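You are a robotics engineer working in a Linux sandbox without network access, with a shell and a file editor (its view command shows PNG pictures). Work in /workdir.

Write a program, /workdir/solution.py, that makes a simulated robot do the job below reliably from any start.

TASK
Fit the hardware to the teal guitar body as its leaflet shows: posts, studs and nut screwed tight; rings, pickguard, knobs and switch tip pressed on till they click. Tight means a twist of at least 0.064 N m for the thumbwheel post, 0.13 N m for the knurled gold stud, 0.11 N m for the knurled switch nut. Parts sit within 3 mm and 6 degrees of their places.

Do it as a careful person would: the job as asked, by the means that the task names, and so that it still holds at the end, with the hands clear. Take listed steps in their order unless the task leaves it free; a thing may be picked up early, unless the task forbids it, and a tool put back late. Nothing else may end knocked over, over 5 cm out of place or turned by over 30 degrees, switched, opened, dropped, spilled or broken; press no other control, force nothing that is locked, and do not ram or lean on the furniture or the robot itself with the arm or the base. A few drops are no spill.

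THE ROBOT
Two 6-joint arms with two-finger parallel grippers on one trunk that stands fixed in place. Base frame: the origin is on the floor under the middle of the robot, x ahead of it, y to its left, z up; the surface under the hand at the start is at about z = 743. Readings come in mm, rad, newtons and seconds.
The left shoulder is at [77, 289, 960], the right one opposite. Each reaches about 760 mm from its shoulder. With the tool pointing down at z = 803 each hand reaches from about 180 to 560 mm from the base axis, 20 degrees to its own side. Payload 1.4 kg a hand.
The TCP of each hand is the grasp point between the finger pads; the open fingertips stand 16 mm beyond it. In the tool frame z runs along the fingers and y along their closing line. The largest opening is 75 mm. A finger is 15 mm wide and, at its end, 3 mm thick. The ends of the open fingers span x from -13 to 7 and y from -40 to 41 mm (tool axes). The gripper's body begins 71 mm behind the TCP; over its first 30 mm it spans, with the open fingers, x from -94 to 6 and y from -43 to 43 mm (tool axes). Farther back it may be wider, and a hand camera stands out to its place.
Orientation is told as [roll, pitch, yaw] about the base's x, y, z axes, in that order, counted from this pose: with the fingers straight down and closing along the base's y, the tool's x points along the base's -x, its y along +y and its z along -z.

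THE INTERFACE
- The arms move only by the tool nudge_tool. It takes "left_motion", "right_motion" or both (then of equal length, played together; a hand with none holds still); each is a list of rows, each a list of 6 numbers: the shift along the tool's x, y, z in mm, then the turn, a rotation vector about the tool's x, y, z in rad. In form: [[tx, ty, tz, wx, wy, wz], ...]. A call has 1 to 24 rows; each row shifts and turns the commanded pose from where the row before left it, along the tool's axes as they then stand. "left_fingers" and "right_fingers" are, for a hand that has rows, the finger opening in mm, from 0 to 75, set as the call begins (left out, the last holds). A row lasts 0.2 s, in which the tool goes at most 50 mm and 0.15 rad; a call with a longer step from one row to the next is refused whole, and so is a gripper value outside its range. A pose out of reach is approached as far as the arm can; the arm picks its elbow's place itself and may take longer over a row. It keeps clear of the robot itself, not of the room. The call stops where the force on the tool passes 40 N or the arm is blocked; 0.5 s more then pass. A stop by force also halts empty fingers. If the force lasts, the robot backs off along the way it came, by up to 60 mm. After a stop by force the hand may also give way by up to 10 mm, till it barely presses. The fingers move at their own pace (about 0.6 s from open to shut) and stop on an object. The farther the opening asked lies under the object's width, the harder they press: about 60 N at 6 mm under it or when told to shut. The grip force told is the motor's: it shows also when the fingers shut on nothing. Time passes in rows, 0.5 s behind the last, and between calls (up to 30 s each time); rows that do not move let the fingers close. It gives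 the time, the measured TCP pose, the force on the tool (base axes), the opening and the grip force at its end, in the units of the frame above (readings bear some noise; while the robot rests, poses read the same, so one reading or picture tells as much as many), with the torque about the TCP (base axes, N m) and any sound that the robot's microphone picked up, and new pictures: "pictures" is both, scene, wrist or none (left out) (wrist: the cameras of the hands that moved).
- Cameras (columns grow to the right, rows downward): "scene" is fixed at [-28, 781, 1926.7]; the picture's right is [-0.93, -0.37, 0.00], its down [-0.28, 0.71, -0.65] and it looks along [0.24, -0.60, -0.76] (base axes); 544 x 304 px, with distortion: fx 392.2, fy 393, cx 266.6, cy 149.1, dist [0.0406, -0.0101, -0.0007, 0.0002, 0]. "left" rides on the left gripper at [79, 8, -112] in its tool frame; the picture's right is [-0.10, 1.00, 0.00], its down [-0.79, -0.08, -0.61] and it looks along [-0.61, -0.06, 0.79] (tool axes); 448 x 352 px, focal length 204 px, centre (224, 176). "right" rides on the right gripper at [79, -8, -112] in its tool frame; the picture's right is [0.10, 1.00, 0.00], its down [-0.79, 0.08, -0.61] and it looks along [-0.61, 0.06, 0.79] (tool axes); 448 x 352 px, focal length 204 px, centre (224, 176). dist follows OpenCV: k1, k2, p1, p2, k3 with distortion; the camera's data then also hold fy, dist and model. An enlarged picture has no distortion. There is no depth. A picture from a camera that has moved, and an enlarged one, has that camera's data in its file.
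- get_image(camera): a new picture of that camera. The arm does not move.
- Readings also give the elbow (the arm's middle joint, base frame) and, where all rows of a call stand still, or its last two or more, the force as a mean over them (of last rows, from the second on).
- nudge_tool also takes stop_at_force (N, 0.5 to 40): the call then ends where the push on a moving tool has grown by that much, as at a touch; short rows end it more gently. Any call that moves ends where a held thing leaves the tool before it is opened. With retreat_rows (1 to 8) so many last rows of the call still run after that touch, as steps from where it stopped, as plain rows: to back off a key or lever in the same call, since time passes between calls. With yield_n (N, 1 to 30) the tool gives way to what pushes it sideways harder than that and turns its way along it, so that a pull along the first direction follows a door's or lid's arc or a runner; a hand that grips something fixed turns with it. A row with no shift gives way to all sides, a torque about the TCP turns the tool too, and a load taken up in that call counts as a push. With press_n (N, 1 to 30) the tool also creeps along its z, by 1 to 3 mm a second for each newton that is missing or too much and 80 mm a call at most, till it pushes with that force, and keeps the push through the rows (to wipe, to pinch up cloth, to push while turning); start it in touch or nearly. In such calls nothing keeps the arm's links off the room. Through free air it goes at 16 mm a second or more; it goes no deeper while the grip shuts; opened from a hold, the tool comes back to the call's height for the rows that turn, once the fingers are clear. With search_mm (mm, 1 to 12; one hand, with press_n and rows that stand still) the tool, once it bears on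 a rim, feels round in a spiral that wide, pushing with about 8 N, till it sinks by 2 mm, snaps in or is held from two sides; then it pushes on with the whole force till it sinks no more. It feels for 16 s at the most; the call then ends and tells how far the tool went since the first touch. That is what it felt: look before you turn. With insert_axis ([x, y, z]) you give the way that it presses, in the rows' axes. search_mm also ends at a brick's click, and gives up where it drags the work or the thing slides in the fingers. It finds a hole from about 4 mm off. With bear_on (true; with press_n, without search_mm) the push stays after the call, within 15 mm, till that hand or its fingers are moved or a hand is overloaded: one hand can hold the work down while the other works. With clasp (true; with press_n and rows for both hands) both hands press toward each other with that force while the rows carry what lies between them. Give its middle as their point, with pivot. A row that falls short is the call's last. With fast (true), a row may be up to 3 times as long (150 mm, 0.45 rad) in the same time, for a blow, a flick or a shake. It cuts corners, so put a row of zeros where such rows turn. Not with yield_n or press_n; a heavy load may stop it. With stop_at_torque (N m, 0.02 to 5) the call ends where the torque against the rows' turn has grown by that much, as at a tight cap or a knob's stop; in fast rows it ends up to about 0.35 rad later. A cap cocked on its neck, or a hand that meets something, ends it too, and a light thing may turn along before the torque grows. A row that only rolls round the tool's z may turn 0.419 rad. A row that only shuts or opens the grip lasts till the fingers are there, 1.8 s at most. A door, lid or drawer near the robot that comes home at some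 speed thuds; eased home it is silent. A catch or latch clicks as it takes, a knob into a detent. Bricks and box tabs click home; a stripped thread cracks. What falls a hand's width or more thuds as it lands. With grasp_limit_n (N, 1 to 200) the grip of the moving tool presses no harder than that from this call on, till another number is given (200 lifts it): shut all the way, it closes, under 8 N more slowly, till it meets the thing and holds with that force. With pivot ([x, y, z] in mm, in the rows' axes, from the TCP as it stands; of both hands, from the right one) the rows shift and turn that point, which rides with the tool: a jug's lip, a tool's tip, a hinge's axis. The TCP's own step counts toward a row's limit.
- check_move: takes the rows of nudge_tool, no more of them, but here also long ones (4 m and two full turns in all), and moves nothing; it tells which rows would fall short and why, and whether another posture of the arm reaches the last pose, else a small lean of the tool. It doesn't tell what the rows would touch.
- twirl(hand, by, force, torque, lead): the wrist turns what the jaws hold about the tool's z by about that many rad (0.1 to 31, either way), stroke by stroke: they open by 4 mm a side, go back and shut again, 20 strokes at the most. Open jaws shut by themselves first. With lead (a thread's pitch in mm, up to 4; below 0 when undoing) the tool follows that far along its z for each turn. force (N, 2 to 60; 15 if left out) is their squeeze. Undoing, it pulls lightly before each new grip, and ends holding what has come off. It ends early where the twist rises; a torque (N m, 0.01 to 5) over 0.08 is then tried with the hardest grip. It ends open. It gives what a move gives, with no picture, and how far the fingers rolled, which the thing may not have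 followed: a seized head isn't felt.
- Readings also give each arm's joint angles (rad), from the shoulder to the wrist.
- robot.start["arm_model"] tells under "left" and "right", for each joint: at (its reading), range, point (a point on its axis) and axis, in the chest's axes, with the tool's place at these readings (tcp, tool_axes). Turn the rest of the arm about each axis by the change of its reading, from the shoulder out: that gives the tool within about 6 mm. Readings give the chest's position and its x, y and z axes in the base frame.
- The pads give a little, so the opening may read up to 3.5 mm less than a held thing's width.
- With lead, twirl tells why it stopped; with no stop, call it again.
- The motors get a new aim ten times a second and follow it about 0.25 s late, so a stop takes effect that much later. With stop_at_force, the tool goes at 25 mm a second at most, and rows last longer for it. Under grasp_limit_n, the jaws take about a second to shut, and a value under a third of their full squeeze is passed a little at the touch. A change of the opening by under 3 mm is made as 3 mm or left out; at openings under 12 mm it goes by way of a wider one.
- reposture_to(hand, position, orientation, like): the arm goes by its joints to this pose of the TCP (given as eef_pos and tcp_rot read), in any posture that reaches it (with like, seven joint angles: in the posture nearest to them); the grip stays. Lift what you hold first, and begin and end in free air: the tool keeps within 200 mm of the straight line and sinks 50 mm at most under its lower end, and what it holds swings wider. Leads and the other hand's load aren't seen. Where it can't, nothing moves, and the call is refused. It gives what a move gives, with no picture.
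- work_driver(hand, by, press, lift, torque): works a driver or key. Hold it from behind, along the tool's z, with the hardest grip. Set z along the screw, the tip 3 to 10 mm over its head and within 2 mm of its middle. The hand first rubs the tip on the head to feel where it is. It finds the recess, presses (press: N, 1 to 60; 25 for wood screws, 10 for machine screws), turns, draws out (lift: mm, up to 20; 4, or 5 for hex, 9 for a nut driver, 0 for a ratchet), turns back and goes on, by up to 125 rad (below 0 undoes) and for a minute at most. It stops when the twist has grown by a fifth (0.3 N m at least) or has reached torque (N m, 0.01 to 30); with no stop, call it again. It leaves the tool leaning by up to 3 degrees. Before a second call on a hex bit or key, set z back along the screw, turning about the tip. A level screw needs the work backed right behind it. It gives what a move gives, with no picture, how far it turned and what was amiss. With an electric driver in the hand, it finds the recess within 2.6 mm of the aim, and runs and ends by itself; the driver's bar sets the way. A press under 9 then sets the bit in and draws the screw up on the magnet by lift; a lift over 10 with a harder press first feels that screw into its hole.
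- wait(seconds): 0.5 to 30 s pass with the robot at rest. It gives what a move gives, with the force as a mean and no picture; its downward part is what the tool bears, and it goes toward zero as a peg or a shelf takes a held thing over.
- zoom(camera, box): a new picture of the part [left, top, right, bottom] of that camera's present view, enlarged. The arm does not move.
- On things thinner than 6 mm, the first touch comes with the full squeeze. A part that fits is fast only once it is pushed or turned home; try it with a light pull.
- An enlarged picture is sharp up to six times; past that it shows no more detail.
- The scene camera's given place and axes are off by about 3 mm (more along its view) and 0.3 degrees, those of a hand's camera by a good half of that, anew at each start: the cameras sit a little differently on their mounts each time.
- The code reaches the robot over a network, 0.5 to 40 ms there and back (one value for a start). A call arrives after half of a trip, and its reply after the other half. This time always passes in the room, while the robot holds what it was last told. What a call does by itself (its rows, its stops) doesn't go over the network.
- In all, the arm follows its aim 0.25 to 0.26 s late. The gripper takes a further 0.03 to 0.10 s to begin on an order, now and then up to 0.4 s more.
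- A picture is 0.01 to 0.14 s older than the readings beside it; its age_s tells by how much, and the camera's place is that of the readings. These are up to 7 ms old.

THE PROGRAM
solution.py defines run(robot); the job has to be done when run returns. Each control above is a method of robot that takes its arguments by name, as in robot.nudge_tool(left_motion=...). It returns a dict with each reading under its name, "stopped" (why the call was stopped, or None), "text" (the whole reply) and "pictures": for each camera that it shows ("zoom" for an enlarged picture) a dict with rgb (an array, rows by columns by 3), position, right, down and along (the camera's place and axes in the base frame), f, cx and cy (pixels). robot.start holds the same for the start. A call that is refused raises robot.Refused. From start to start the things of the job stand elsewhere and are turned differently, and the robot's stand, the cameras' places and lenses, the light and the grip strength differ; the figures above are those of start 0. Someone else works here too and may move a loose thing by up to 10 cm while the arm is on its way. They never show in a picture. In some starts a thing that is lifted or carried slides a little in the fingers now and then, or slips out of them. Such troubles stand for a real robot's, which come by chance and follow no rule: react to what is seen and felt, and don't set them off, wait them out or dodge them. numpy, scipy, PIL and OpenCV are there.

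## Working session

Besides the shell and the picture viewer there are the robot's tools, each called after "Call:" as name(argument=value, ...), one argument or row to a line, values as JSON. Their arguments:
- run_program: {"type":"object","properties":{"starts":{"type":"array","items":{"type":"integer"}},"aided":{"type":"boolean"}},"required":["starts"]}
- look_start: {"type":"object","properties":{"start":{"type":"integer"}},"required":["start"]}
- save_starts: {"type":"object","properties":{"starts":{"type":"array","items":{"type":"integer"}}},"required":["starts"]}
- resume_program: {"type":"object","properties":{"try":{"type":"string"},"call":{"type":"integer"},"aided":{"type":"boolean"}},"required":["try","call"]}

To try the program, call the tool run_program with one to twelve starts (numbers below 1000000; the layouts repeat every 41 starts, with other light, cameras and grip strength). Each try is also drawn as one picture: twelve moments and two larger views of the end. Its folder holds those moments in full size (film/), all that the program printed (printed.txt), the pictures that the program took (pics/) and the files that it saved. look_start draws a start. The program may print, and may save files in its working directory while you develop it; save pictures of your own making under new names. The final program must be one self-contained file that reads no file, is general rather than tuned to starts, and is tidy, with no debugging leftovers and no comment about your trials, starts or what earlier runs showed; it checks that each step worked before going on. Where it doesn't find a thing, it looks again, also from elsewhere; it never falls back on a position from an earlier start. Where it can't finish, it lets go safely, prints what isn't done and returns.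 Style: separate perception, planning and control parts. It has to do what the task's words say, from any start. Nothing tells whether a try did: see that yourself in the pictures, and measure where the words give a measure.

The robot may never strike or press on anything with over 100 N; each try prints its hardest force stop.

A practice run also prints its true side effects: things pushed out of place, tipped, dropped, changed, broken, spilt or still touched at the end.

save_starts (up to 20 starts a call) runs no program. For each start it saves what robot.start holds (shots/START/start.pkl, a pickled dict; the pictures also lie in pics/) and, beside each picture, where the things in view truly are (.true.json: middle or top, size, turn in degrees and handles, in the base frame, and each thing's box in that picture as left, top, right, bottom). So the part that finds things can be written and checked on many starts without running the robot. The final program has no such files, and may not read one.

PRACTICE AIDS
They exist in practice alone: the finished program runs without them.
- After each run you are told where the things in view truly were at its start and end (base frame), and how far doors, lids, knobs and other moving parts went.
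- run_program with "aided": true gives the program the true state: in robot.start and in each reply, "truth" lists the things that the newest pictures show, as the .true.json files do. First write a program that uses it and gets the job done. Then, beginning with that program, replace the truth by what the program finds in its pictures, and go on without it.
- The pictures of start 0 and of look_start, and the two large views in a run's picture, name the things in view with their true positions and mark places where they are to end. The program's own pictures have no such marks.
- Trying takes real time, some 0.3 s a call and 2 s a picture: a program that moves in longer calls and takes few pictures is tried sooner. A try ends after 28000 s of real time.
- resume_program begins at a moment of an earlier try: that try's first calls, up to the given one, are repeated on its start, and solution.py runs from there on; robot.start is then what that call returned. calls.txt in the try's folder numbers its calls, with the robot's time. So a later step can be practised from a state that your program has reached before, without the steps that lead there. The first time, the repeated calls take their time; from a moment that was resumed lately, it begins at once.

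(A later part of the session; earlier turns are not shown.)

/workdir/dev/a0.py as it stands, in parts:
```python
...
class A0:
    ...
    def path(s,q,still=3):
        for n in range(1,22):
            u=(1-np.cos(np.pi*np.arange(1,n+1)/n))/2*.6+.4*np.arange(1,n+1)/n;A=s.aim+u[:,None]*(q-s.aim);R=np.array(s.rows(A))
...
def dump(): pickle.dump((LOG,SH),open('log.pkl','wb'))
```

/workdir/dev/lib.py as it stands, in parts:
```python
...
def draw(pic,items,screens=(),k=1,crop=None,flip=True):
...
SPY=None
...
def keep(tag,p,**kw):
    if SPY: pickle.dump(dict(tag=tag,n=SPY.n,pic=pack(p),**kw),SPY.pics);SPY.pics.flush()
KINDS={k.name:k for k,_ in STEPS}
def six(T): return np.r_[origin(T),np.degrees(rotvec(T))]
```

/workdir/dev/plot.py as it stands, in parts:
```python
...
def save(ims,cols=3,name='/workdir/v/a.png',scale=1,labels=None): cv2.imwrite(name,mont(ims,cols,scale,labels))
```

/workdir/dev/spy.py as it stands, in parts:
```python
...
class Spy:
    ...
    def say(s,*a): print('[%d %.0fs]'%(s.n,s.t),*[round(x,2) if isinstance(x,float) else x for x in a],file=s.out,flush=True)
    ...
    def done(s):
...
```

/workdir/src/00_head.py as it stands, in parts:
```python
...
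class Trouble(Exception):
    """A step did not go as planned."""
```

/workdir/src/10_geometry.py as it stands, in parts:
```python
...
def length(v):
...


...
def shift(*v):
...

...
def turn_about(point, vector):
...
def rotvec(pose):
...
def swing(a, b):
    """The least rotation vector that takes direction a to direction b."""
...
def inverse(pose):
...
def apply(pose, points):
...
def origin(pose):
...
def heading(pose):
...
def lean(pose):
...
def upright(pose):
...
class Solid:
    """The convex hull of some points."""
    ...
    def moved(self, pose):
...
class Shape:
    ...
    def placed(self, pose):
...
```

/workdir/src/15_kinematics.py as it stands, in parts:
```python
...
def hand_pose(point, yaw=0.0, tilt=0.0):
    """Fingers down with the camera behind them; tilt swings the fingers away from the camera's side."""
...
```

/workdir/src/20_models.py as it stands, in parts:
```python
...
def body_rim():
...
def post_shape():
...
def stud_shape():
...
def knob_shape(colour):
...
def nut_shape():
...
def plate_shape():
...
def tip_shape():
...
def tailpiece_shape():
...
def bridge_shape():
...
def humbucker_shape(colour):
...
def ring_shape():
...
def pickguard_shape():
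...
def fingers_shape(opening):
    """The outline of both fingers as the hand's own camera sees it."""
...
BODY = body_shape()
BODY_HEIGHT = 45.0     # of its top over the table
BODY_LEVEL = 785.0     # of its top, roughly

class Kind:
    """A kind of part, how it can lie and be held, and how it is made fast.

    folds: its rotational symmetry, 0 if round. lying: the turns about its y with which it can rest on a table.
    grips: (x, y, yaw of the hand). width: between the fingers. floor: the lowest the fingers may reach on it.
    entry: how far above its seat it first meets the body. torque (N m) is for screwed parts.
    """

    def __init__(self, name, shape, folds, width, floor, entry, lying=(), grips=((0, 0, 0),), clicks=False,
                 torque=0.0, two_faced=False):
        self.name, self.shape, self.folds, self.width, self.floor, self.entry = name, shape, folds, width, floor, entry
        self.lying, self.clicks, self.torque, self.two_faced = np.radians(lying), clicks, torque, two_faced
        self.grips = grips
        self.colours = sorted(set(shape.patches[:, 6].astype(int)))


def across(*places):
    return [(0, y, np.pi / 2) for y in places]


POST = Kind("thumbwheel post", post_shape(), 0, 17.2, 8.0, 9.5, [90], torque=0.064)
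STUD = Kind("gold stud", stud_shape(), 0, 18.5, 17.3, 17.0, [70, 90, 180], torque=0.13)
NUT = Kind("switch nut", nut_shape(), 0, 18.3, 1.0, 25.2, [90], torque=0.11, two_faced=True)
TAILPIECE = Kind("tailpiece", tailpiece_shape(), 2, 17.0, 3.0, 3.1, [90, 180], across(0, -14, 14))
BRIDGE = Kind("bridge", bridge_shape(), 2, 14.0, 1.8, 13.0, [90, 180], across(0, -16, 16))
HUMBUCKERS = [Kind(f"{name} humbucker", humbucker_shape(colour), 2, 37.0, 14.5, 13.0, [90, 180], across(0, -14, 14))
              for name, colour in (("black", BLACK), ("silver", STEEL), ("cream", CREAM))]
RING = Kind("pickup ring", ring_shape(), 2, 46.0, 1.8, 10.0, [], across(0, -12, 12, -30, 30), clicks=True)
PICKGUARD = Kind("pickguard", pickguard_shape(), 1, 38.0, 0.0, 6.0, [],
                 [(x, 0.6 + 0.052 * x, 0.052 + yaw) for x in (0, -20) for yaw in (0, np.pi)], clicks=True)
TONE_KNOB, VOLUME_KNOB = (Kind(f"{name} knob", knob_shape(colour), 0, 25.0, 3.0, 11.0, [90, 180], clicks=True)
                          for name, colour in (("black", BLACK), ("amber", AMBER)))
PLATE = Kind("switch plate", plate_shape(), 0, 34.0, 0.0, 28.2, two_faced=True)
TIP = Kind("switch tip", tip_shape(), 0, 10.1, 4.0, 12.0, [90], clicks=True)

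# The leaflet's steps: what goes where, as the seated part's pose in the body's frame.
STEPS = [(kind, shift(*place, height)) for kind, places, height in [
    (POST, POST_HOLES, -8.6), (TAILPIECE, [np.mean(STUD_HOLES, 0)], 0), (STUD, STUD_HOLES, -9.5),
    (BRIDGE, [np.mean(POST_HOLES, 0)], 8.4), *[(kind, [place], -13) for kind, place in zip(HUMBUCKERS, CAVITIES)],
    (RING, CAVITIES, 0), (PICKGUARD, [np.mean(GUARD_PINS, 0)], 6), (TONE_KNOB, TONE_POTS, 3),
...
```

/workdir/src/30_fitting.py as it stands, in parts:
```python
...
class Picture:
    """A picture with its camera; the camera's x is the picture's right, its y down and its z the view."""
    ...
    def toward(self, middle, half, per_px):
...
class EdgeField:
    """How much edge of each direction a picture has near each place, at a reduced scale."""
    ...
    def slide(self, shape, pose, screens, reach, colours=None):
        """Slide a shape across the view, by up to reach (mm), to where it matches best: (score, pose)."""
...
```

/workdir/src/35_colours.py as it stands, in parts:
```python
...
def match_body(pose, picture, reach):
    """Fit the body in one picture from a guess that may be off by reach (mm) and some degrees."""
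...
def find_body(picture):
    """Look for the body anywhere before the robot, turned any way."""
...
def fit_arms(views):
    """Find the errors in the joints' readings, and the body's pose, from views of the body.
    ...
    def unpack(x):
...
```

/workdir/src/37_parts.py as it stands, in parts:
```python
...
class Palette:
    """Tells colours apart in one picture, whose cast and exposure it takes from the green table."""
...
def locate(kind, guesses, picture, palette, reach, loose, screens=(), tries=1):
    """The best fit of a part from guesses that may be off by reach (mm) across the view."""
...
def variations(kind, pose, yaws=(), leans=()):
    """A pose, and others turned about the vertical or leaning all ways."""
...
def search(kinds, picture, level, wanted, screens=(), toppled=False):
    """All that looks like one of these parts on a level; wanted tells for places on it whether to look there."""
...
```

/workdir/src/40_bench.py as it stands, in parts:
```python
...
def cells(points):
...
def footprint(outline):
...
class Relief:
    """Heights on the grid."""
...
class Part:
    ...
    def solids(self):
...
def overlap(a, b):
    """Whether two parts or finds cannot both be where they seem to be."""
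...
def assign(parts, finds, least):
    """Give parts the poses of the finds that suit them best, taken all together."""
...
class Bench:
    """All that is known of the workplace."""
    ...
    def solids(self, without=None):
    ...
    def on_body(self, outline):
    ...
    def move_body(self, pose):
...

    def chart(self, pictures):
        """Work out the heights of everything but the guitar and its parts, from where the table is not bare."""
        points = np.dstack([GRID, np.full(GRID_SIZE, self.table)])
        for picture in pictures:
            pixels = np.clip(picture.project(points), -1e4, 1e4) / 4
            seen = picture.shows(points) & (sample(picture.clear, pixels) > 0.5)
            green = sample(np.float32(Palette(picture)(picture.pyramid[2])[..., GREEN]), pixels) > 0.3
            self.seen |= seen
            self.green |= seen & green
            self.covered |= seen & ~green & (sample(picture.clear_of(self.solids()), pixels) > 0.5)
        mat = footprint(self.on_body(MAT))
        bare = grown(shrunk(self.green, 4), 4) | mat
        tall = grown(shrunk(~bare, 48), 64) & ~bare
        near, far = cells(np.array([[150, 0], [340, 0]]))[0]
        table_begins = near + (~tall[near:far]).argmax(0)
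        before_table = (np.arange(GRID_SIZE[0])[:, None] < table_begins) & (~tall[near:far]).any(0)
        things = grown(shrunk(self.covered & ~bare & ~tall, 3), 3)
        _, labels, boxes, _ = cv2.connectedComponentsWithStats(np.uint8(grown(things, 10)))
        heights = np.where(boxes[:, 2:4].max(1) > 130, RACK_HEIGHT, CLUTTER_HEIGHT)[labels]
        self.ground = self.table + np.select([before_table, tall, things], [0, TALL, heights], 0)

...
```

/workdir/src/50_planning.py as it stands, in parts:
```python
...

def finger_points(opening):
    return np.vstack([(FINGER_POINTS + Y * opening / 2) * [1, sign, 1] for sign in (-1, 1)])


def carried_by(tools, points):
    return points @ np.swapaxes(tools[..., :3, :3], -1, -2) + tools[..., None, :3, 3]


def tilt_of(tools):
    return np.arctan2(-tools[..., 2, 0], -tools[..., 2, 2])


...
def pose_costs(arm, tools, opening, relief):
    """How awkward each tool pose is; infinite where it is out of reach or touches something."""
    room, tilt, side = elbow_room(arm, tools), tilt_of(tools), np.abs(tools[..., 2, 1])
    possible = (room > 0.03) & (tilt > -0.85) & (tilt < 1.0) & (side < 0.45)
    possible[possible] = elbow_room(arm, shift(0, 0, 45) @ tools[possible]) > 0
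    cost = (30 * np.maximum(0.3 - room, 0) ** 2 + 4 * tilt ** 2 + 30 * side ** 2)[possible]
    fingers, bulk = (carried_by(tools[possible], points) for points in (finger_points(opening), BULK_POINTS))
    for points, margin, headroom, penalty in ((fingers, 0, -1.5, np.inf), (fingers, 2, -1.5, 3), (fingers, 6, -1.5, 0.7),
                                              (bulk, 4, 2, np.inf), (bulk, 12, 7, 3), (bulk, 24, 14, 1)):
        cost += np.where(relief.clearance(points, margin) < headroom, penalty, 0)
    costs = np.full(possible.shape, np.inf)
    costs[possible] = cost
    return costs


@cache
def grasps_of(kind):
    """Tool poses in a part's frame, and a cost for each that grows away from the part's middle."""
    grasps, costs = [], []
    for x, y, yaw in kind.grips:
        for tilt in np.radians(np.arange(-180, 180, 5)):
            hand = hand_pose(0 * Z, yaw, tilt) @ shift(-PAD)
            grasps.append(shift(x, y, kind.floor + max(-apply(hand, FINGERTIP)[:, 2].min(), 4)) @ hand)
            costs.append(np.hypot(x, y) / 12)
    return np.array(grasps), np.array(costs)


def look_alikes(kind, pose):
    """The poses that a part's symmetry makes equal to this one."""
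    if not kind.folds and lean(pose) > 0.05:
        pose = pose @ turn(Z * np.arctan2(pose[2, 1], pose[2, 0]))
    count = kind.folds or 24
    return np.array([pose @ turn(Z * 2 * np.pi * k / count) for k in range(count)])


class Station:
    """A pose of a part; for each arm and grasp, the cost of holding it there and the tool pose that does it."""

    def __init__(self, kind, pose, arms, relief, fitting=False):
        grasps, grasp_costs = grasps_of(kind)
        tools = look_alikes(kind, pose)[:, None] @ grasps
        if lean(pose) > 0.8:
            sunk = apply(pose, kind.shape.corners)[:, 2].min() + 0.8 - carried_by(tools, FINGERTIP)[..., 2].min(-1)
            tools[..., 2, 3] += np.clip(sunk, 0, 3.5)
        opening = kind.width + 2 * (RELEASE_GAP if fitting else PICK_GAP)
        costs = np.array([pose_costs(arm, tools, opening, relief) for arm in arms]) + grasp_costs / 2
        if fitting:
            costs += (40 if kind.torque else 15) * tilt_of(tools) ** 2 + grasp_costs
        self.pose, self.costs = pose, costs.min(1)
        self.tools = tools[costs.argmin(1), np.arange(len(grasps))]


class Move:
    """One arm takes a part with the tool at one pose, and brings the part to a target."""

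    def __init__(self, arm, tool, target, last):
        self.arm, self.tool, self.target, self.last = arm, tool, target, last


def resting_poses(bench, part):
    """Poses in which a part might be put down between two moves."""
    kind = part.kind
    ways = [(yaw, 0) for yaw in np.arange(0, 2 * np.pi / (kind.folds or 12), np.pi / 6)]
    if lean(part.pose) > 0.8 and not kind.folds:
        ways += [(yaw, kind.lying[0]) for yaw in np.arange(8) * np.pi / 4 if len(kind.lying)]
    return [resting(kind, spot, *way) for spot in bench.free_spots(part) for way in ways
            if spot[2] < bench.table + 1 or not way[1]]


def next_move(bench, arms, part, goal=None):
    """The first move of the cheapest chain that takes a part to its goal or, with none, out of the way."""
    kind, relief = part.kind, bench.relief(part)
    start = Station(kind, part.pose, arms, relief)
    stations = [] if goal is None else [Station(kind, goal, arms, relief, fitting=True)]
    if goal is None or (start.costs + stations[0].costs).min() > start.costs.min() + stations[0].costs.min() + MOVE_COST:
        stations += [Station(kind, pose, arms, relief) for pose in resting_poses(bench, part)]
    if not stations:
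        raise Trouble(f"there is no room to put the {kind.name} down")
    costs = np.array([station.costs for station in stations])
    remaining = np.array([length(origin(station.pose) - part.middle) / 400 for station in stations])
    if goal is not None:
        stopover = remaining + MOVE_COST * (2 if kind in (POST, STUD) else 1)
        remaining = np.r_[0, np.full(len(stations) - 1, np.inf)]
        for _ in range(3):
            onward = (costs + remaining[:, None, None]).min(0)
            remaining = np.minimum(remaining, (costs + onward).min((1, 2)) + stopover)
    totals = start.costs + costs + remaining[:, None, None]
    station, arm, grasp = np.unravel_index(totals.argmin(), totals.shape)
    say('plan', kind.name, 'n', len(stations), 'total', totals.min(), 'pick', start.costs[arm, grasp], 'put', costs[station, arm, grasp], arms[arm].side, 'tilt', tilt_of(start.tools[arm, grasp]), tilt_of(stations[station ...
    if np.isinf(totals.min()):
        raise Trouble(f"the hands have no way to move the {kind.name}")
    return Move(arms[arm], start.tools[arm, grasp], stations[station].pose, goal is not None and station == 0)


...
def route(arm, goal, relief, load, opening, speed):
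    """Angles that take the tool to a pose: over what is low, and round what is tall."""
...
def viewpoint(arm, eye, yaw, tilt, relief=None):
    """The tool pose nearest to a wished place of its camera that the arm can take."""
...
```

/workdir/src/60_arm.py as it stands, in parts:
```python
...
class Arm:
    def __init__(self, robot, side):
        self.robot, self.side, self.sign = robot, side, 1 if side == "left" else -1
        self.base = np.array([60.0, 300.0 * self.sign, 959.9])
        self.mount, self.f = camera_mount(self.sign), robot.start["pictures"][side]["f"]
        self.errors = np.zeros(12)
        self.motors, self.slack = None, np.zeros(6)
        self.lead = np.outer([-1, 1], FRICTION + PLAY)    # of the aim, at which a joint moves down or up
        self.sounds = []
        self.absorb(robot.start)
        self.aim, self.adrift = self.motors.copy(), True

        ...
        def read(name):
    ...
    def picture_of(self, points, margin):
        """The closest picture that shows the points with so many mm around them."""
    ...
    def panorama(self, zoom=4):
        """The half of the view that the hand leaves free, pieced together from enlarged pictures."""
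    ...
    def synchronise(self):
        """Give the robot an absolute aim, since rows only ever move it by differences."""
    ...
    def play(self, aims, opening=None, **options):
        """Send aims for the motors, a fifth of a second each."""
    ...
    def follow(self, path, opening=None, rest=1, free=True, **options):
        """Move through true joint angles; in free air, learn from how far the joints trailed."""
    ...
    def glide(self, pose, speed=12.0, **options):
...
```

View /workdir/v/a.png

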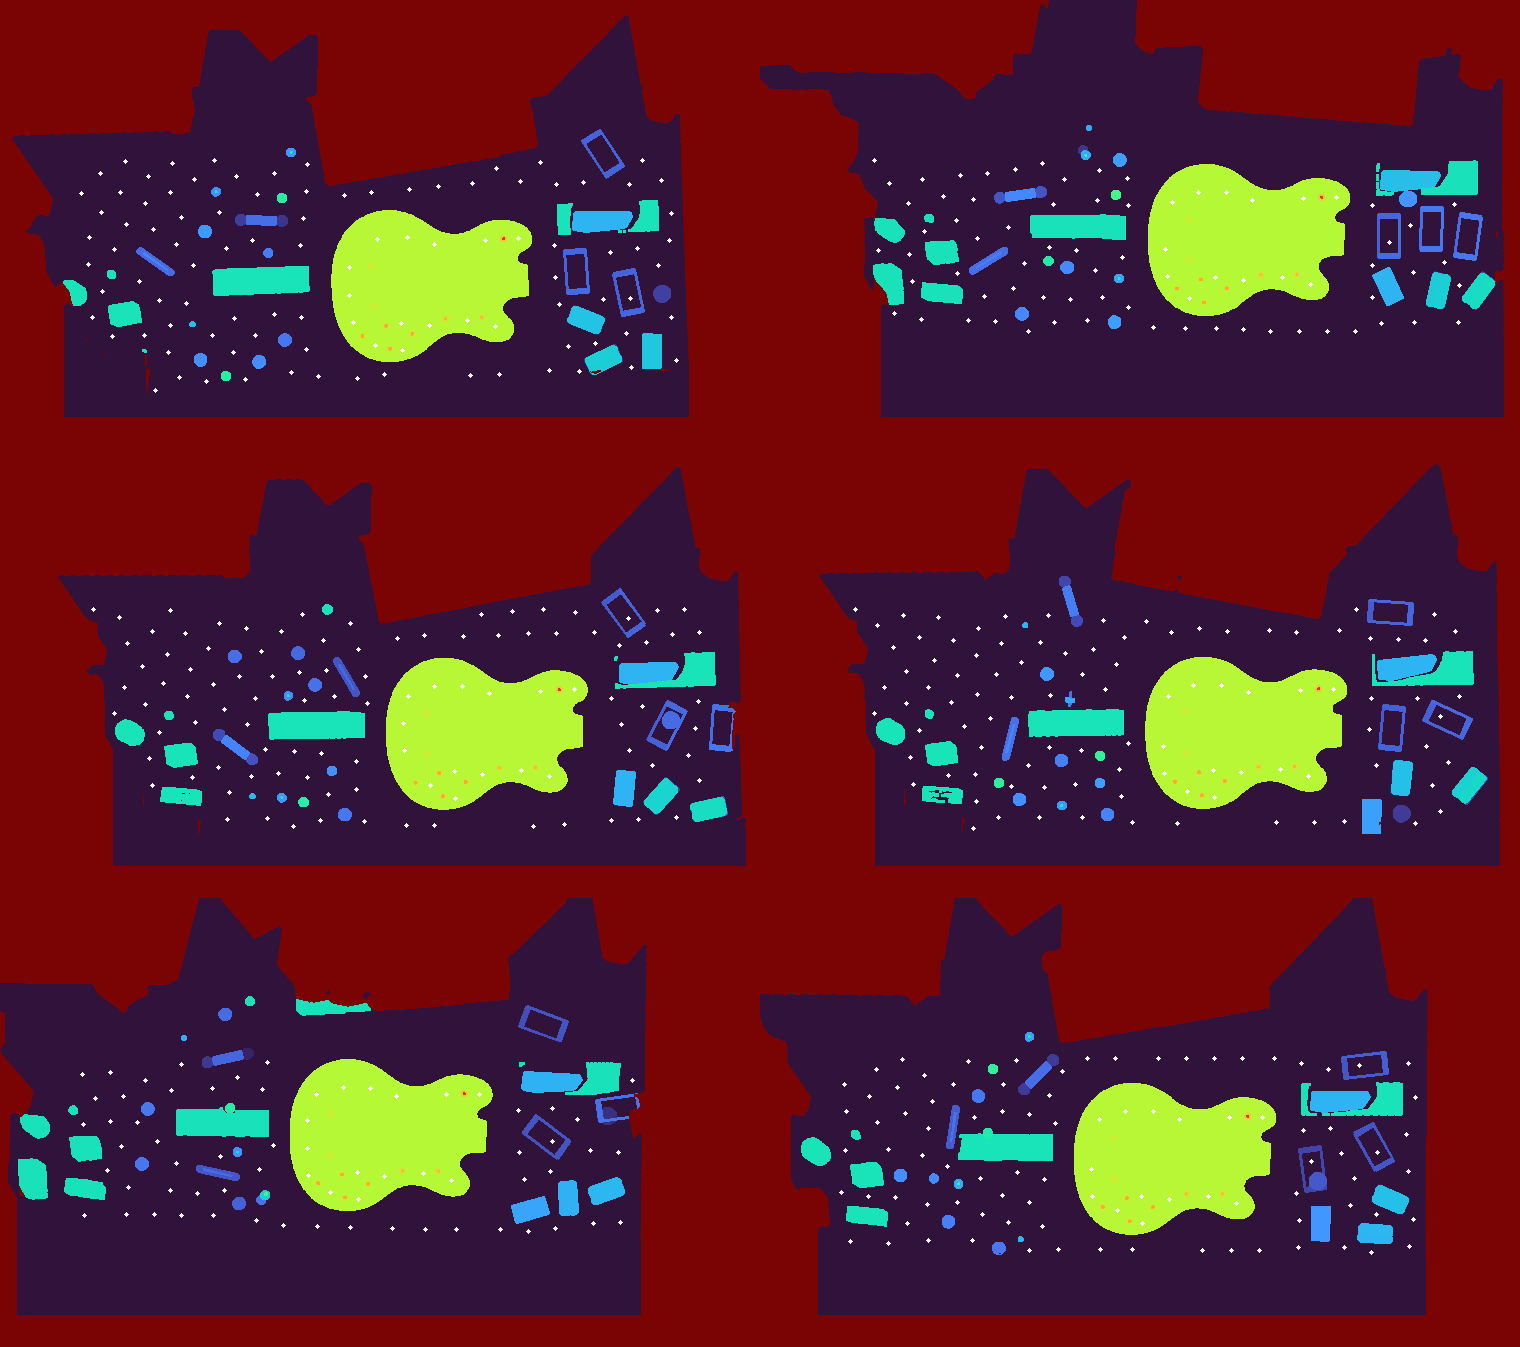

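```bash
cd /workdir && cat > dev/ed.py <<'E'
import glob
def sub(f,*pairs):
    p=glob.glob(f'/workdir/src/{f}*')[0] if '/' not in f else f;s=open(p).read()
    for a,b in zip(pairs[::2],pairs[1::2]):
        if isinstance(a,tuple):
            i=s.index(a[0]);j=s.index(a[1],i+1) if a[1] else len(s);s=s[:i]+b+s[j:]
        else:
            assert s.count(a)==1,(s.count(a),a);s=s.replace(a,b)
    open(p,'w').write(s)
E
cd dev && python - <<'E'
from ed import sub
sub('40',"boxes[:, 2:4].max(1) > 130","boxes[:, 2:4].max(1) * CELL > 160")
sub('20',("class Kind:","# The leaflet's steps"),'''class Kind:
    """A kind of part, how it can lie and be held, and how it is made fast.

    folds: its rotational symmetry, 0 if round. grips: (x, y, yaw of the hand, width between the fingers).
    floor: the lowest the fingers may reach on it. entry: how far above its seat it first meets the body.
    lying: the turns about its y with which it can rest on a table. torque (N m) is for screwed parts.
    """

    def __init__(self, name, shape, folds, grips, floor, entry, lying=(), clicks=False, torque=0.0, two_faced=False):
        self.name, self.shape, self.folds, self.grips, self.floor, self.entry = name, shape, folds, grips, floor, entry
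        self.lying, self.clicks, self.torque, self.two_faced = np.radians(lying), clicks, torque, two_faced
        self.colours = sorted(set(shape.patches[:, 6].astype(int)))


def across(width, *places):
    return [(0, y, np.pi / 2, width) for y in places]


def around(width):
    return [(0, 0, 0, width)]


POST = Kind("thumbwheel post", post_shape(), 0, around(17.2), 8.5, 9.5, [90], torque=0.064)
STUD = Kind("gold stud", stud_shape(), 0, around(18.5), 17.3, 17.0, [70, 180], torque=0.13)
NUT = Kind("switch nut", nut_shape(), 0, around(18.3), 1.0, 25.2, [90], torque=0.11, two_faced=True)
TAILPIECE = Kind("tailpiece", tailpiece_shape(), 2, across(17, 0, -14, 14), 3.0, 3.1, [90, 180])
BRIDGE = Kind("bridge", bridge_shape(), 2, across(14, 0, -16, 16), 1.8, 13.0, [90, 180])
HUMBUCKERS = [Kind(f"{name} humbucker", humbucker_shape(colour), 2, across(37, 0, -14, 14) + around(69), 14.5, 13.0, [90, 180])
              for name, colour in (("black", BLACK), ("silver", STEEL), ("cream", CREAM))]
RING = Kind("pickup ring", ring_shape(), 2, across(46, 0, -12, 12, -30, 30) + [(0, 40 * s, 0, 10) for s in (-1, 1)]
            + [(21 * s, y, np.pi / 2, 4) for s in (-1, 1) for y in (-18, 0)], 1.8, 10.0, clicks=True)
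PICKGUARD = Kind("pickguard", pickguard_shape(), 1, [(x, 0.6 + 0.052 * x, 0.052 + yaw, 38.1 - 0.104 * x)
                                                     for x in (0, -20) for yaw in (0, np.pi)], 0.0, 6.0, clicks=True)
TONE_KNOB, VOLUME_KNOB = (Kind(f"{name} knob", knob_shape(colour), 0, around(25), 3.0, 11.0, [90, 180], clicks=True)
                          for name, colour in (("black", BLACK), ("amber", AMBER)))
PLATE = Kind("switch plate", plate_shape(), 0, around(34), 0.0, 28.2, two_faced=True)
TIP = Kind("switch tip", tip_shape(), 0, around(10.1), 4.0, 12.0, [90], clicks=True)

''')
sub('50',("def finger_points","def tilt_of"),'''def finger_points(opening):
    one = FINGER_POINTS + Y * np.minimum(opening, 75)[..., None, None] / 2
    return np.concatenate([one, one * [1, -1, 1]], -2)


def carried_by(tools, points):
    return points @ np.swapaxes(tools[..., :3, :3], -1, -2) + tools[..., None, :3, 3]


''',
"    fingers, bulk = (carried_by(tools[possible], points) for points in (finger_points(opening), BULK_POINTS))",
"    fingers = carried_by(tools[possible], finger_points(np.broadcast_to(opening, possible.shape)[possible]))\n    bulk = carried_by(tools[possible], BULK_POINTS)",
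("@cache\ndef grasps_of","def look_alikes"),'''@cache
def grasps_of(kind):
    """Tool poses in a part's frame, their widths, and costs that grow away from the part's middle."""
    grasps = []
    for x, y, yaw, width in kind.grips:
        for tilt in np.radians(np.arange(-180, 180, 5)):
            hand = hand_pose(0 * Z, yaw, tilt) @ shift(-PAD)
            height = kind.floor + max(-apply(hand, FINGERTIP)[:, 2].min(), 4)
            grasps.append((shift(x, y, height) @ hand, width, np.hypot(x, y) / 12 + 5 * (not 6 < width < 60)))
    return [np.array(column) for column in zip(*grasps)]


''',
("class Station:","def resting_poses"),'''class Station:
    """A pose of a part; for each arm and grasp, the cost of holding it there and the tool pose that does it."""

    def __init__(self, kind, pose, arms, relief, table, fitting=False):
        grasps, widths, grasp_costs = grasps_of(kind)
        tools = look_alikes(kind, pose)[:, None] @ grasps
        foot = apply(pose, kind.shape.corners)[:, 2].min()
        tools[..., 2, 3] += np.clip(foot + 0.8 * (kind.floor > 0) - carried_by(tools, FINGERTIP)[..., 2].min(-1), 0, 3.5)
        openings = widths + 2 * (RELEASE_GAP if fitting else PICK_GAP)
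        afloat = shift(0, 0, max(table - foot, 0)) @ tools
        costs = np.array([pose_costs(arm, afloat, openings, relief) for arm in arms]) + grasp_costs / 2
        if fitting:
            costs += (40 if kind.torque else 15) * tilt_of(tools) ** 2 + grasp_costs
        self.pose, self.costs = pose, costs.min(1)
        self.tools = tools[costs.argmin(1), np.arange(len(grasps))]


class Move:
    """One arm takes a part by a grasp (the tool's pose in the part's frame) and brings it to a target."""

    def __init__(self, arm, grasp, width, target, last):
        self.arm, self.grasp, self.width, self.target, self.last = arm, grasp, width, target, last


''',
"Station(kind, part.pose, arms, relief)","Station(kind, part.pose, arms, relief, bench.table)",
"Station(kind, goal, arms, relief, fitting=True)","Station(kind, goal, arms, relief, bench.table, fitting=True)",
"Station(kind, pose, arms, relief) for","Station(kind, pose, arms, relief, bench.table) for",
"    return Move(arms[arm], start.tools[arm, grasp], stations[station].pose, goal is not None and station == 0)",
'''    return Move(arms[arm], inverse(part.pose) @ start.tools[arm, grasp], grasps_of(kind)[1][grasp], stations[station].pose,
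                goal is not None and station == 0)


def handiest(arm, target, relief, gap):
    """Of the poses that are equal to a target, the one to which the arm best brings the part as it holds it."""
    targets = look_alikes(arm.held.kind, target)
    for rise in (0, 2, 5):
        costs = pose_costs(arm, shift(Z * rise) @ targets @ inverse(arm.grip), arm.width + 2 * gap, relief)
        if np.isfinite(costs.min()):
            return targets[costs.argmin()]
    raise Trouble(f"the {arm.held.kind.name} cannot be put there as it is held")''')
sub('60',"        self.sounds = []\n","        self.sounds = []\n        self.held, self.grip, self.width = None, None, 0.0    # the part in the fingers, its pose and width there\n")
E
cd .. && cat > src/70_survey.py <<'E'
# =====================================================================================================
# CONTROL 2: moving about the bench, and looking it over
# =====================================================================================================

class Robot:
    """Both arms and the bench. One arm works at a time, while the other is parked."""

    def __init__(self, robot):
        self.arms = self.left, self.right = [Arm(robot, side) for side in ("left", "right")]
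        self.bench = None

    def travel(self, arm, goal, opening=None):
        for other in self.arms:
            if other is not arm:
                self.park(other)
        self.move(arm, goal, opening)

    def park(self, arm):
        pose = hand_pose([270, 350 if arm is self.left else -310, 960])
        if length(origin(arm.tool) - origin(pose)) > 30:
            self.move(arm, pose)

    def move(self, arm, goal, opening=None):
        if arm.adrift:
            arm.synchronise()
        relief = Relief(np.full(GRID_SIZE, BODY_LEVEL)) if self.bench is None else self.bench.relief(arm.held)
        load = np.zeros((0, 3)) if arm.held is None else apply(arm.grip, arm.held.kind.shape.corners)
        widest = max(arm.opening, opening or 0)
        arm.follow(route(arm, goal, relief, load, widest, 30 if arm.held is None else 22), opening, rest=2)


class Surveyor:
    """Finds the body, the errors of the arms and the parts."""

    CALIBRATION_VIEWS = [(0, 0, 290, 0, 0.1), (40, 40, 190, -1.4, 0), (-40, -50, 190, -0.7, 0.4),
                         (-40, 40, 180, 0, -0.2), (30, -30, 250, 0.7, 0.4), (0, 30, 190, 1.4, 0)]

    def __init__(self, robot):
        self.robot = robot
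        self.views = {arm: [] for arm in robot.arms}

    def note_view(self, arm, sighting, picture):
        self.views[arm].append((arm.links, inverse(sighting.pose) @ picture.camera))
        body, errors = fit_arms(self.views)
        for each in errors:
            each.errors = errors[each]
        return body

    def first_sight(self):
        for arm, eye in ((self.robot.right, (250, -170, 1110)), (self.robot.left, (250, 60, 1110)),
                         (self.robot.right, (350, -220, 1130))):
            self.robot.travel(arm, viewpoint(arm, np.array(eye), 0, 0.05))
            picture = arm.picture()
            sighting = find_body(picture)
            if sighting.support > 0.55:
                return self.note_view(arm, sighting, picture)
        raise Trouble("the guitar body is not to be seen")

    def calibrate(self):
        for arm in self.robot.arms:
            arm.mount = fit_mount(arm.picture_of(apply(arm.tool, fingers_shape(75).edges[:, :3]), 6), arm.mount, arm.opening)
        body = self.first_sight()
        for arm, along in ((self.robot.right, -20), (self.robot.left, -130)):
            for x, y, distance, roll, tilt in self.CALIBRATION_VIEWS:
                middle = apply(body, [along + x, y, 0])
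                yaw = np.arctan2(*(middle - arm.base)[1::-1]) + roll
                eye = apply(hand_pose(middle, yaw, tilt), distance * np.array([0.3, 0, -0.954]))
                self.robot.travel(arm, viewpoint(arm, eye, yaw, tilt))
                picture = arm.picture((VIEW[0] / 2, 0), 1.3)
                sighting = match_body(body, picture, 40)
                if sighting.support < 0.55:
                    sighting = find_body(picture)
                say(arm.side, 'cal', sighting.support, origin(sighting.pose) - origin(body))  #D
                if sighting.support > 0.55:
                    body = self.note_view(arm, sighting, picture)
            if len(self.views[arm]) < 3:
                raise Trouble(f"the {arm.side} camera does not see the body")
        self.robot.bench = Bench(body)

    def look_over(self):
        robot, bench = self.robot, self.robot.bench
        x, y = bench.body[:2, 3]
        pictures = []
        for arm, *eye, yaw, tilt in [(robot.left, x, y + 230, 1.5, 0.1), (robot.left, x - 20, y + 420, 0, 0.2),
                                     (robot.left, x, y + 600, -1.5, 0.1), (robot.left, 200, y + 420, 0, 0),
                                     (robot.right, x, y - 130, -1.5, 0.1), (robot.right, x - 20, y - 300, 0, 0.2),
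                                     (robot.right, 200, y - 300, 0, 0)]:
            robot.travel(arm, viewpoint(arm, np.r_[eye, bench.table + 350], yaw, tilt))
            pictures.append(arm.panorama())
            keep('survey', pictures[-1], G=bench.body, side=arm.side)  #D
        bench.take_stock(pictures)
        bench.chart(pictures)
E
cat > src/45_closeup.py <<'E'
# =====================================================================================================
# PERCEPTION 5: close looks with a hand's camera
# =====================================================================================================

def sight_part(arm, bench, part, reach):
    """Look at a loose part that may be reach (mm) from where it is thought to be; tell whether it was there."""
    kind, far = part.kind, reach > 6
    picture = arm.picture_of(apply(part.pose, kind.shape.corners), reach + 8)
    screens = [solid for solid in bench.solids(part) if length(solid.middle - part.middle) < 90]
    guesses = variations(kind, part.pose, (0.06,) * far)
    find = locate(kind, guesses, picture, Palette(picture), reach, (4, 0.05) if far else (1.5, 0.03), screens)
    say('  part', reach, 'sup', find.support, 'hue', find.hue, 'merit', find.merit, 'moved', find.middle - part.middle, 'lean', lean(find.pose), 'foot', find.pose[2, 3] - bench.table)  #D
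    keep('part', picture, kind=kind.name, pose=find.pose, guess=part.pose, tool=arm.tool, reach=reach)  #D
    if find.merit > 0.4:
        part.pose = settled(kind, find.pose)
    return find.merit > 0.4


def settled(kind, pose):
    """A pose that leans by no more than the pictures can tell, set upright."""
    middle = apply(pose, kind.shape.middle)
    return turn_about(middle, swing(pose[:3, 2], Z)) @ pose if lean(pose) * kind.shape.radius < 1.0 else pose


def sight_grip(arm, loose=0.5, screens=()):
    """Measure how the held part sits in the fingers; return the picture and how well it fits."""
    shape, tool = arm.held.kind.shape, arm.tool
    picture = arm.picture_of(apply(tool @ arm.grip, shape.corners), 7)
    axes = np.kron(np.eye(2), tool[:3, :3])
    prior = axes @ np.diag((loose * np.array([1, 0.6, 1, 0.015, 0.05, 0.015])) ** -2) @ axes.T
    per_mm = picture.f / 145
    reaches = [round(reach * per_mm) for reach in (3, 1.6, 0.9) if reach < 2 * loose] + [4, 3]
    sighting = fit(shape, tool @ arm.grip, [picture], screens, prior, reaches)
    say('  grip', 'sup', sighting.support, 'change', six(inverse(arm.grip) @ inverse(tool) @ sighting.pose), 'y', apply(inverse(tool) @ sighting.pose, shape.middle))  #D
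    keep('grip', picture, kind=arm.held.kind.name, pose=sighting.pose, guess=tool @ arm.grip, tool=tool)  #D
    arm.grip, arm.held.pose = inverse(tool) @ sighting.pose, sighting.pose
    return picture, sighting.support


def sight_body(arm, bench, place, loose, close=()):
    """Measure the body's pose round a place on it."""
    picture = arm.picture_of(apply(bench.body, [place]), 60)
    screens = [] if arm.held is None else arm.held.kind.shape.placed(arm.tool @ arm.grip)
    guess = bench.body
    if loose > 2:
        guess = EdgeField(picture, 150 / picture.f).slide(bench.guitar, guess, screens, 3 * loose)[1]
    level = turn_about(apply(guess, place), swing(guess[:3, 2], Z)) @ guess
    sighting = fit(bench.guitar, guess, [picture], screens, (loose, (0.006, 0.006, 0.02)), (9, 5, 3), level, place)
    if close:
        sighting = fit(bench.guitar, sighting.pose, [picture, *close], screens, (loose, (0.006, 0.006, 0.02)), (3,), level, place)
    say('  body', 'sup', sighting.support, 'moved', apply(sighting.pose, place) - apply(bench.body, place), np.degrees(rotvec(sighting.pose @ inverse(level))), 'sd', sighting.spread[:3])  #D
    keep('body', picture, pose=sighting.pose, guess=guess, tool=arm.tool)  #D
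    if sighting.support < 0.35:
        raise Trouble("the body is not where it was")
    bench.move_body(sighting.pose)
E
cat >> src/35_colours.py <<'E'


def fit_mount(picture, mount, opening):
    """The camera's true place on its hand, from where it sees the fingers."""
    own = Picture(picture.rgb, picture.f, picture.centre, mount)
    sighting = fit(fingers_shape(opening), np.eye(4), [own], (), (2, 1e-4), (16, 10, 6, 4, 3), pivot=Z * 10)
    say('mount', sighting.support, origin(sighting.pose))  #D
    return inverse(sighting.pose) @ mount if sighting.support > 0.5 else mount
E
cat > src/80_skills.py <<'E'
# =====================================================================================================
# CONTROL 3: taking, placing, pressing and screwing
# =====================================================================================================

class Lost(Trouble):
    """A part is not where it was thought to be."""


class Hand:
    """What one arm can do with a part."""

    def __init__(self, robot, arm):
        self.robot, self.arm, self.bench = robot, arm, robot.bench

    def take(self, part, grasp, width):
        arm, kind = self.arm, part.kind
        tips = apply(part.pose @ grasp, FINGERTIP)[:, 2].min()
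        over = apply(part.pose, kind.shape.corners)[:, 2].max() - tips + 5
        self.robot.travel(arm, shift(Z * (over + 35)) @ part.pose @ grasp, 75)
        if not sight_part(arm, self.bench, part, 16):
            raise Lost(f"the {kind.name} is not where it was")
        for height, tolerance in ((over, 2.0), (0, 0.8)):
            for attempt in range(4):
                arm.glide(shift(Z * height) @ part.pose @ grasp, 7, opening=None if attempt or not height else width + 2 * PICK_GAP)
                if not sight_part(arm, self.bench, part, 5):
                    raise Lost(f"the {kind.name} has moved")
                say(' take', height, apply(inverse(arm.tool) @ shift(Z * height) @ part.pose @ grasp, PAD) - PAD, arm.force)  #D
                if length(apply(shift(Z * height) @ part.pose @ grasp, PAD) - apply(arm.tool, PAD)) < tolerance:
                    break
        arm.play([arm.aim], 0, grasp_limit_n=30)
        say(' closed', arm.opening, arm.force)  #D
        if not -4 < arm.opening - width < 2:
            raise Lost(f"the fingers missed the {kind.name}")
        arm.held, arm.width = part, width
        arm.grip = inverse(arm.tool) @ part.pose
        arm.grip = shift(-Y * apply(arm.grip @ grasp, PAD)[1]) @ arm.grip
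        arm.glide(shift(Z * 12) @ arm.tool, 5)
        sight_grip(arm, 1.0)

    def look(self, seat, loose=1.0):
        """The held part's pose in its seat's frame."""
        arm = self.arm
        near = [s for s in self.bench.guitar.solids if length(s.middle - origin(seat)) < 70]
        picture, _ = sight_grip(arm, 0.5, [s.moved(self.bench.body) for s in near + [BODY_SLAB]])
        sight_body(arm, self.bench, origin(seat), loose, [picture])
        error = inverse(self.bench.body @ seat) @ arm.tool @ arm.grip
        say(' at', six(error), 'F', arm.force, 'M', arm.moment, 'open', arm.opening)  #D
        return error

    def hold_at(self, seat, height, speed=5.0, **options):
        self.arm.glide(self.bench.body @ seat @ shift(Z * height) @ inverse(self.arm.grip), speed, **options)

    def align(self, seat, height, tolerance):
        shape = self.arm.held.kind.shape
        for _ in range(6):
            self.hold_at(seat, height)
            error = self.look(seat)
            if length(origin(error)[:2]) + abs(heading(error)) * shape.radius * bool(self.arm.held.kind.folds) < tolerance:
                break

    def bring(self, seat):
        arm, kind = self.arm, self.arm.held.kind
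        seat = inverse(self.bench.body) @ handiest(arm, self.bench.body @ seat, self.bench.relief(arm.held), RELEASE_GAP)
        self.robot.travel(arm, self.bench.body @ seat @ shift(Z * (kind.entry + 14)) @ inverse(arm.grip))
        self.look(seat, 4)
        self.align(seat, kind.entry + 5, 1.0)
        self.align(seat, kind.entry + 1.5, 0.4)
        return seat

    def let_go(self):
        arm = self.arm
        arm.play([arm.aim], arm.width + 2 * RELEASE_GAP)
        arm.held = None
        arm.glide(shift(Z * 35) @ arm.tool, 7)
E
cd dev && python - <<'E'
from ed import sub
sub('20',"BODY_HEIGHT = 45.0 ","BODY_SLAB = Solid([(x, y, z) for x in (-220, 160) for y in (-100, 100) for z in (-40, -0.8)])\nBODY_HEIGHT = 45.0 ")
sub('40',"    def chart(self, pictures):",'''    def take_stock(self, pictures):
        """Look for the missing parts on the table: first standing as they should, then lying any way."""
        area = ~footprint(self.on_body(body_rim())) & (GRID[..., 0] > 150) & (GRID[..., 0] < 830)
        finds = []
        for toppled, least in ((False, 0.72), (True, 0.5)):
            kinds = list(dict.fromkeys(part.kind for part in self.missing))
            for picture in pictures if kinds else ():
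                finds += search(kinds, picture, self.table, lambda points: area[cells(points)], self.solids(), toppled)
            known = [part for part in self.parts if part.pose is not None]
            if kinds:
                assign(self.missing, [find for find in finds if not any(overlap(find, part) for part in known)], least)

    def chart(self, pictures):''')
open('spy.py','a').write('''
class _P(pickle.Pickler):
    def persistent_id(s,o): return 'robot' if isinstance(o,Spy) else o.name if isinstance(o,Kind) else None
def checkpoint(R,tag):
    _P(open(f'state_{lib.SPY.n}.pkl','wb')).dump(R);say('CHECKPOINT',tag,lib.SPY.n)
def restore(spy,run,n):
    class U(pickle.Unpickler):
        def persistent_load(s,i): return spy if i=='robot' else KINDS[i]
    R=U(open(f'/workdir/runs/{run}/state_{n}.pkl','rb')).load()
    if spy: spy.n=n
    return R
def truth(name): return [(t['centre'],t.get('tilt'),t.get('yaw'),t['foot_top_z']) for t in lib.SPY.truth or [] if name in t['name']]
''')
E
cat > show.py <<'E'
"""show.py run from to tags [n] [size]"""
from spy import *; from plot import *
run,a,b,tags=sys.argv[1:5];N=int(sys.argv[5]) if len(sys.argv)>5 else 12;W=int(sys.argv[6]) if len(sys.argv)>6 else 300
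D=[d for d in load(glob.glob(f'/workdir/runs/{run}*')[0]+'/pics.pkl') if int(a)<=d['n']<=int(b) and (tags=='all' or d['tag'] in tags.split(','))] if '_' not in run else [d for d in load(f'/workdir/runs/{run}/pics.pkl') if int(a)<=d['n']<=int(b) and (tags=='all' or d['tag'] in tags.split(','))]
if len(D)>N: D=[D[i] for i in np.linspace(0,len(D)-1,N).round().astype(int)]
ims=[]
for d in D:
    p=unpack(d['pic']);it=[]
    if 'kind' in d and d.get('pose') is not None:
        sh=KINDS[d['kind']].shape;r=sh.radius*1.1+9;p=p.toward(apply(d['pose'],sh.middle),r,2*r/W);it=[(sh,d['pose'])]
    elif d['tag']=='body': it=[(BODY,d['pose'])]
    ims.append(draw(p,[] if os.environ.get('RAW') else it,k=W/p.size[0]))
save(ims,max(1,min(len(ims),1500//W)),labels=['%d %s'%(d['n'],d['tag']) for d in D])
E
cd .. && cat > solution.py <<'E'
import sys; sys.path.insert(0,'/workdir/dev')
from spy import *
import traceback
def run(robot):
    robot=Spy(robot)
    try: work(robot)
    except Exception: say(traceback.format_exc())
    finally: robot.done()
def work(robot):
    R=Robot(robot);S=Surveyor(R);S.calibrate();S.look_over();checkpoint(R,'surveyed');b=R.bench
    kind,seat=STEPS[0];part=min((p for p in b.parts if p.kind is kind),key=lambda p:p.middle[0])
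    m=next_move(b,R.arms,part,b.body@seat);H=Hand(R,m.arm);H.take(part,m.grasp,m.width)
    seat=H.bring(seat);R.seat=seat;checkpoint(R,'over')
    for h in (8,6,4,2,0,-3):
        H.hold_at(seat,h,free=False);H.look(seat);say(truth('post'))
E
```

```text
(no output)
```

Call:
run_program(
  starts=[1],
  aided=true,
)

```text
start 1: the program ran to its end; ended at 159 s after 148 calls; force stops 0; side effects: eg body is still touched; eg post is still touched; picture: runs/012_start1/film.png
truly, at the start (base frame, mm): cream humbucker middle [285.0, -396.0, 751.0], turned -24.0 degrees; silver humbucker middle [222.0, -523.0, 751.0], turned -93.0 degrees; saddle bridge middle [438.0, 449.0, 746.0], turned -37.0 degrees; gold tailpiece middle [509.0, 235.0, 747.0], turned -4.0 degrees; round switch plate middle [331.0, -552.0, 741.0], turned 112.0 degrees; thumbwheel post middle [645.0, 172.0, 755.0], turned 111.0 degrees; thumbwheel post middle [574.0, 321.0, 755.0], turned -165.0 degrees; knurled gold stud middle [556.0, 190.0, 753.0], turned 143.0 degrees; knurled gold stud middle [200.0, 314.0, 753.0], turned -143.0 degrees; pickup ring middle [383.0, -382.0, 744.0], turned -89.0 degrees; pickup ring middle [336.0, -484.0, 744.0], turned -80.0 degrees; pickup ring middle [619.0, -440.0, 744.0], turned -59.0 degrees; cream pickguard middle [483.0, -435.0, 755.0], turned -92.0 degrees; amber volume knob middle [493.0, 350.0, 748.0], turned -143.0 degrees; amber volume knob middle [229.0, 249.0, 748.0], turned 37.0 degrees; black tone knob middle [237.0, 366.0, 748.0], turned 84.0 degrees
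truly, at the end (base frame, mm): cream humbucker middle [285.0, -396.0, 751.0], turned -24.0 degrees; silver humbucker middle [222.0, -523.0, 751.0], turned -93.0 degrees; black humbucker middle [209.0, -427.0, 751.0], turned 23.0 degrees; saddle bridge middle [438.0, 449.0, 746.0], turned -37.0 degrees; gold tailpiece middle [509.0, 235.0, 747.0], turned -4.0 degrees; round switch plate middle [331.0, -552.0, 741.0], turned 112.0 degrees; thumbwheel post middle [645.0, 172.0, 755.0], turned 111.0 degrees; thumbwheel post middle [407.0, -24.0, 795.0], turned 141.0 degrees; knurled gold stud middle [556.0, 190.0, 753.0], turned 143.0 degrees; knurled gold stud middle [200.0, 314.0, 753.0], turned -143.0 degrees; pickup ring middle [383.0, -382.0, 744.0], turned -89.0 degrees; pickup ring middle [336.0, -484.0, 744.0], turned -80.0 degrees; pickup ring middle [619.0, -440.0, 744.0], turned -59.0 degrees; cream pickguard middle [483.0, -435.0, 755.0], turned -92.0 degrees; amber volume knob middle [493.0, 350.0, 748.0], turned -143.0 degrees; amber volume knob middle [229.0, 249.0, 748.0], turned 37.0 degrees
```

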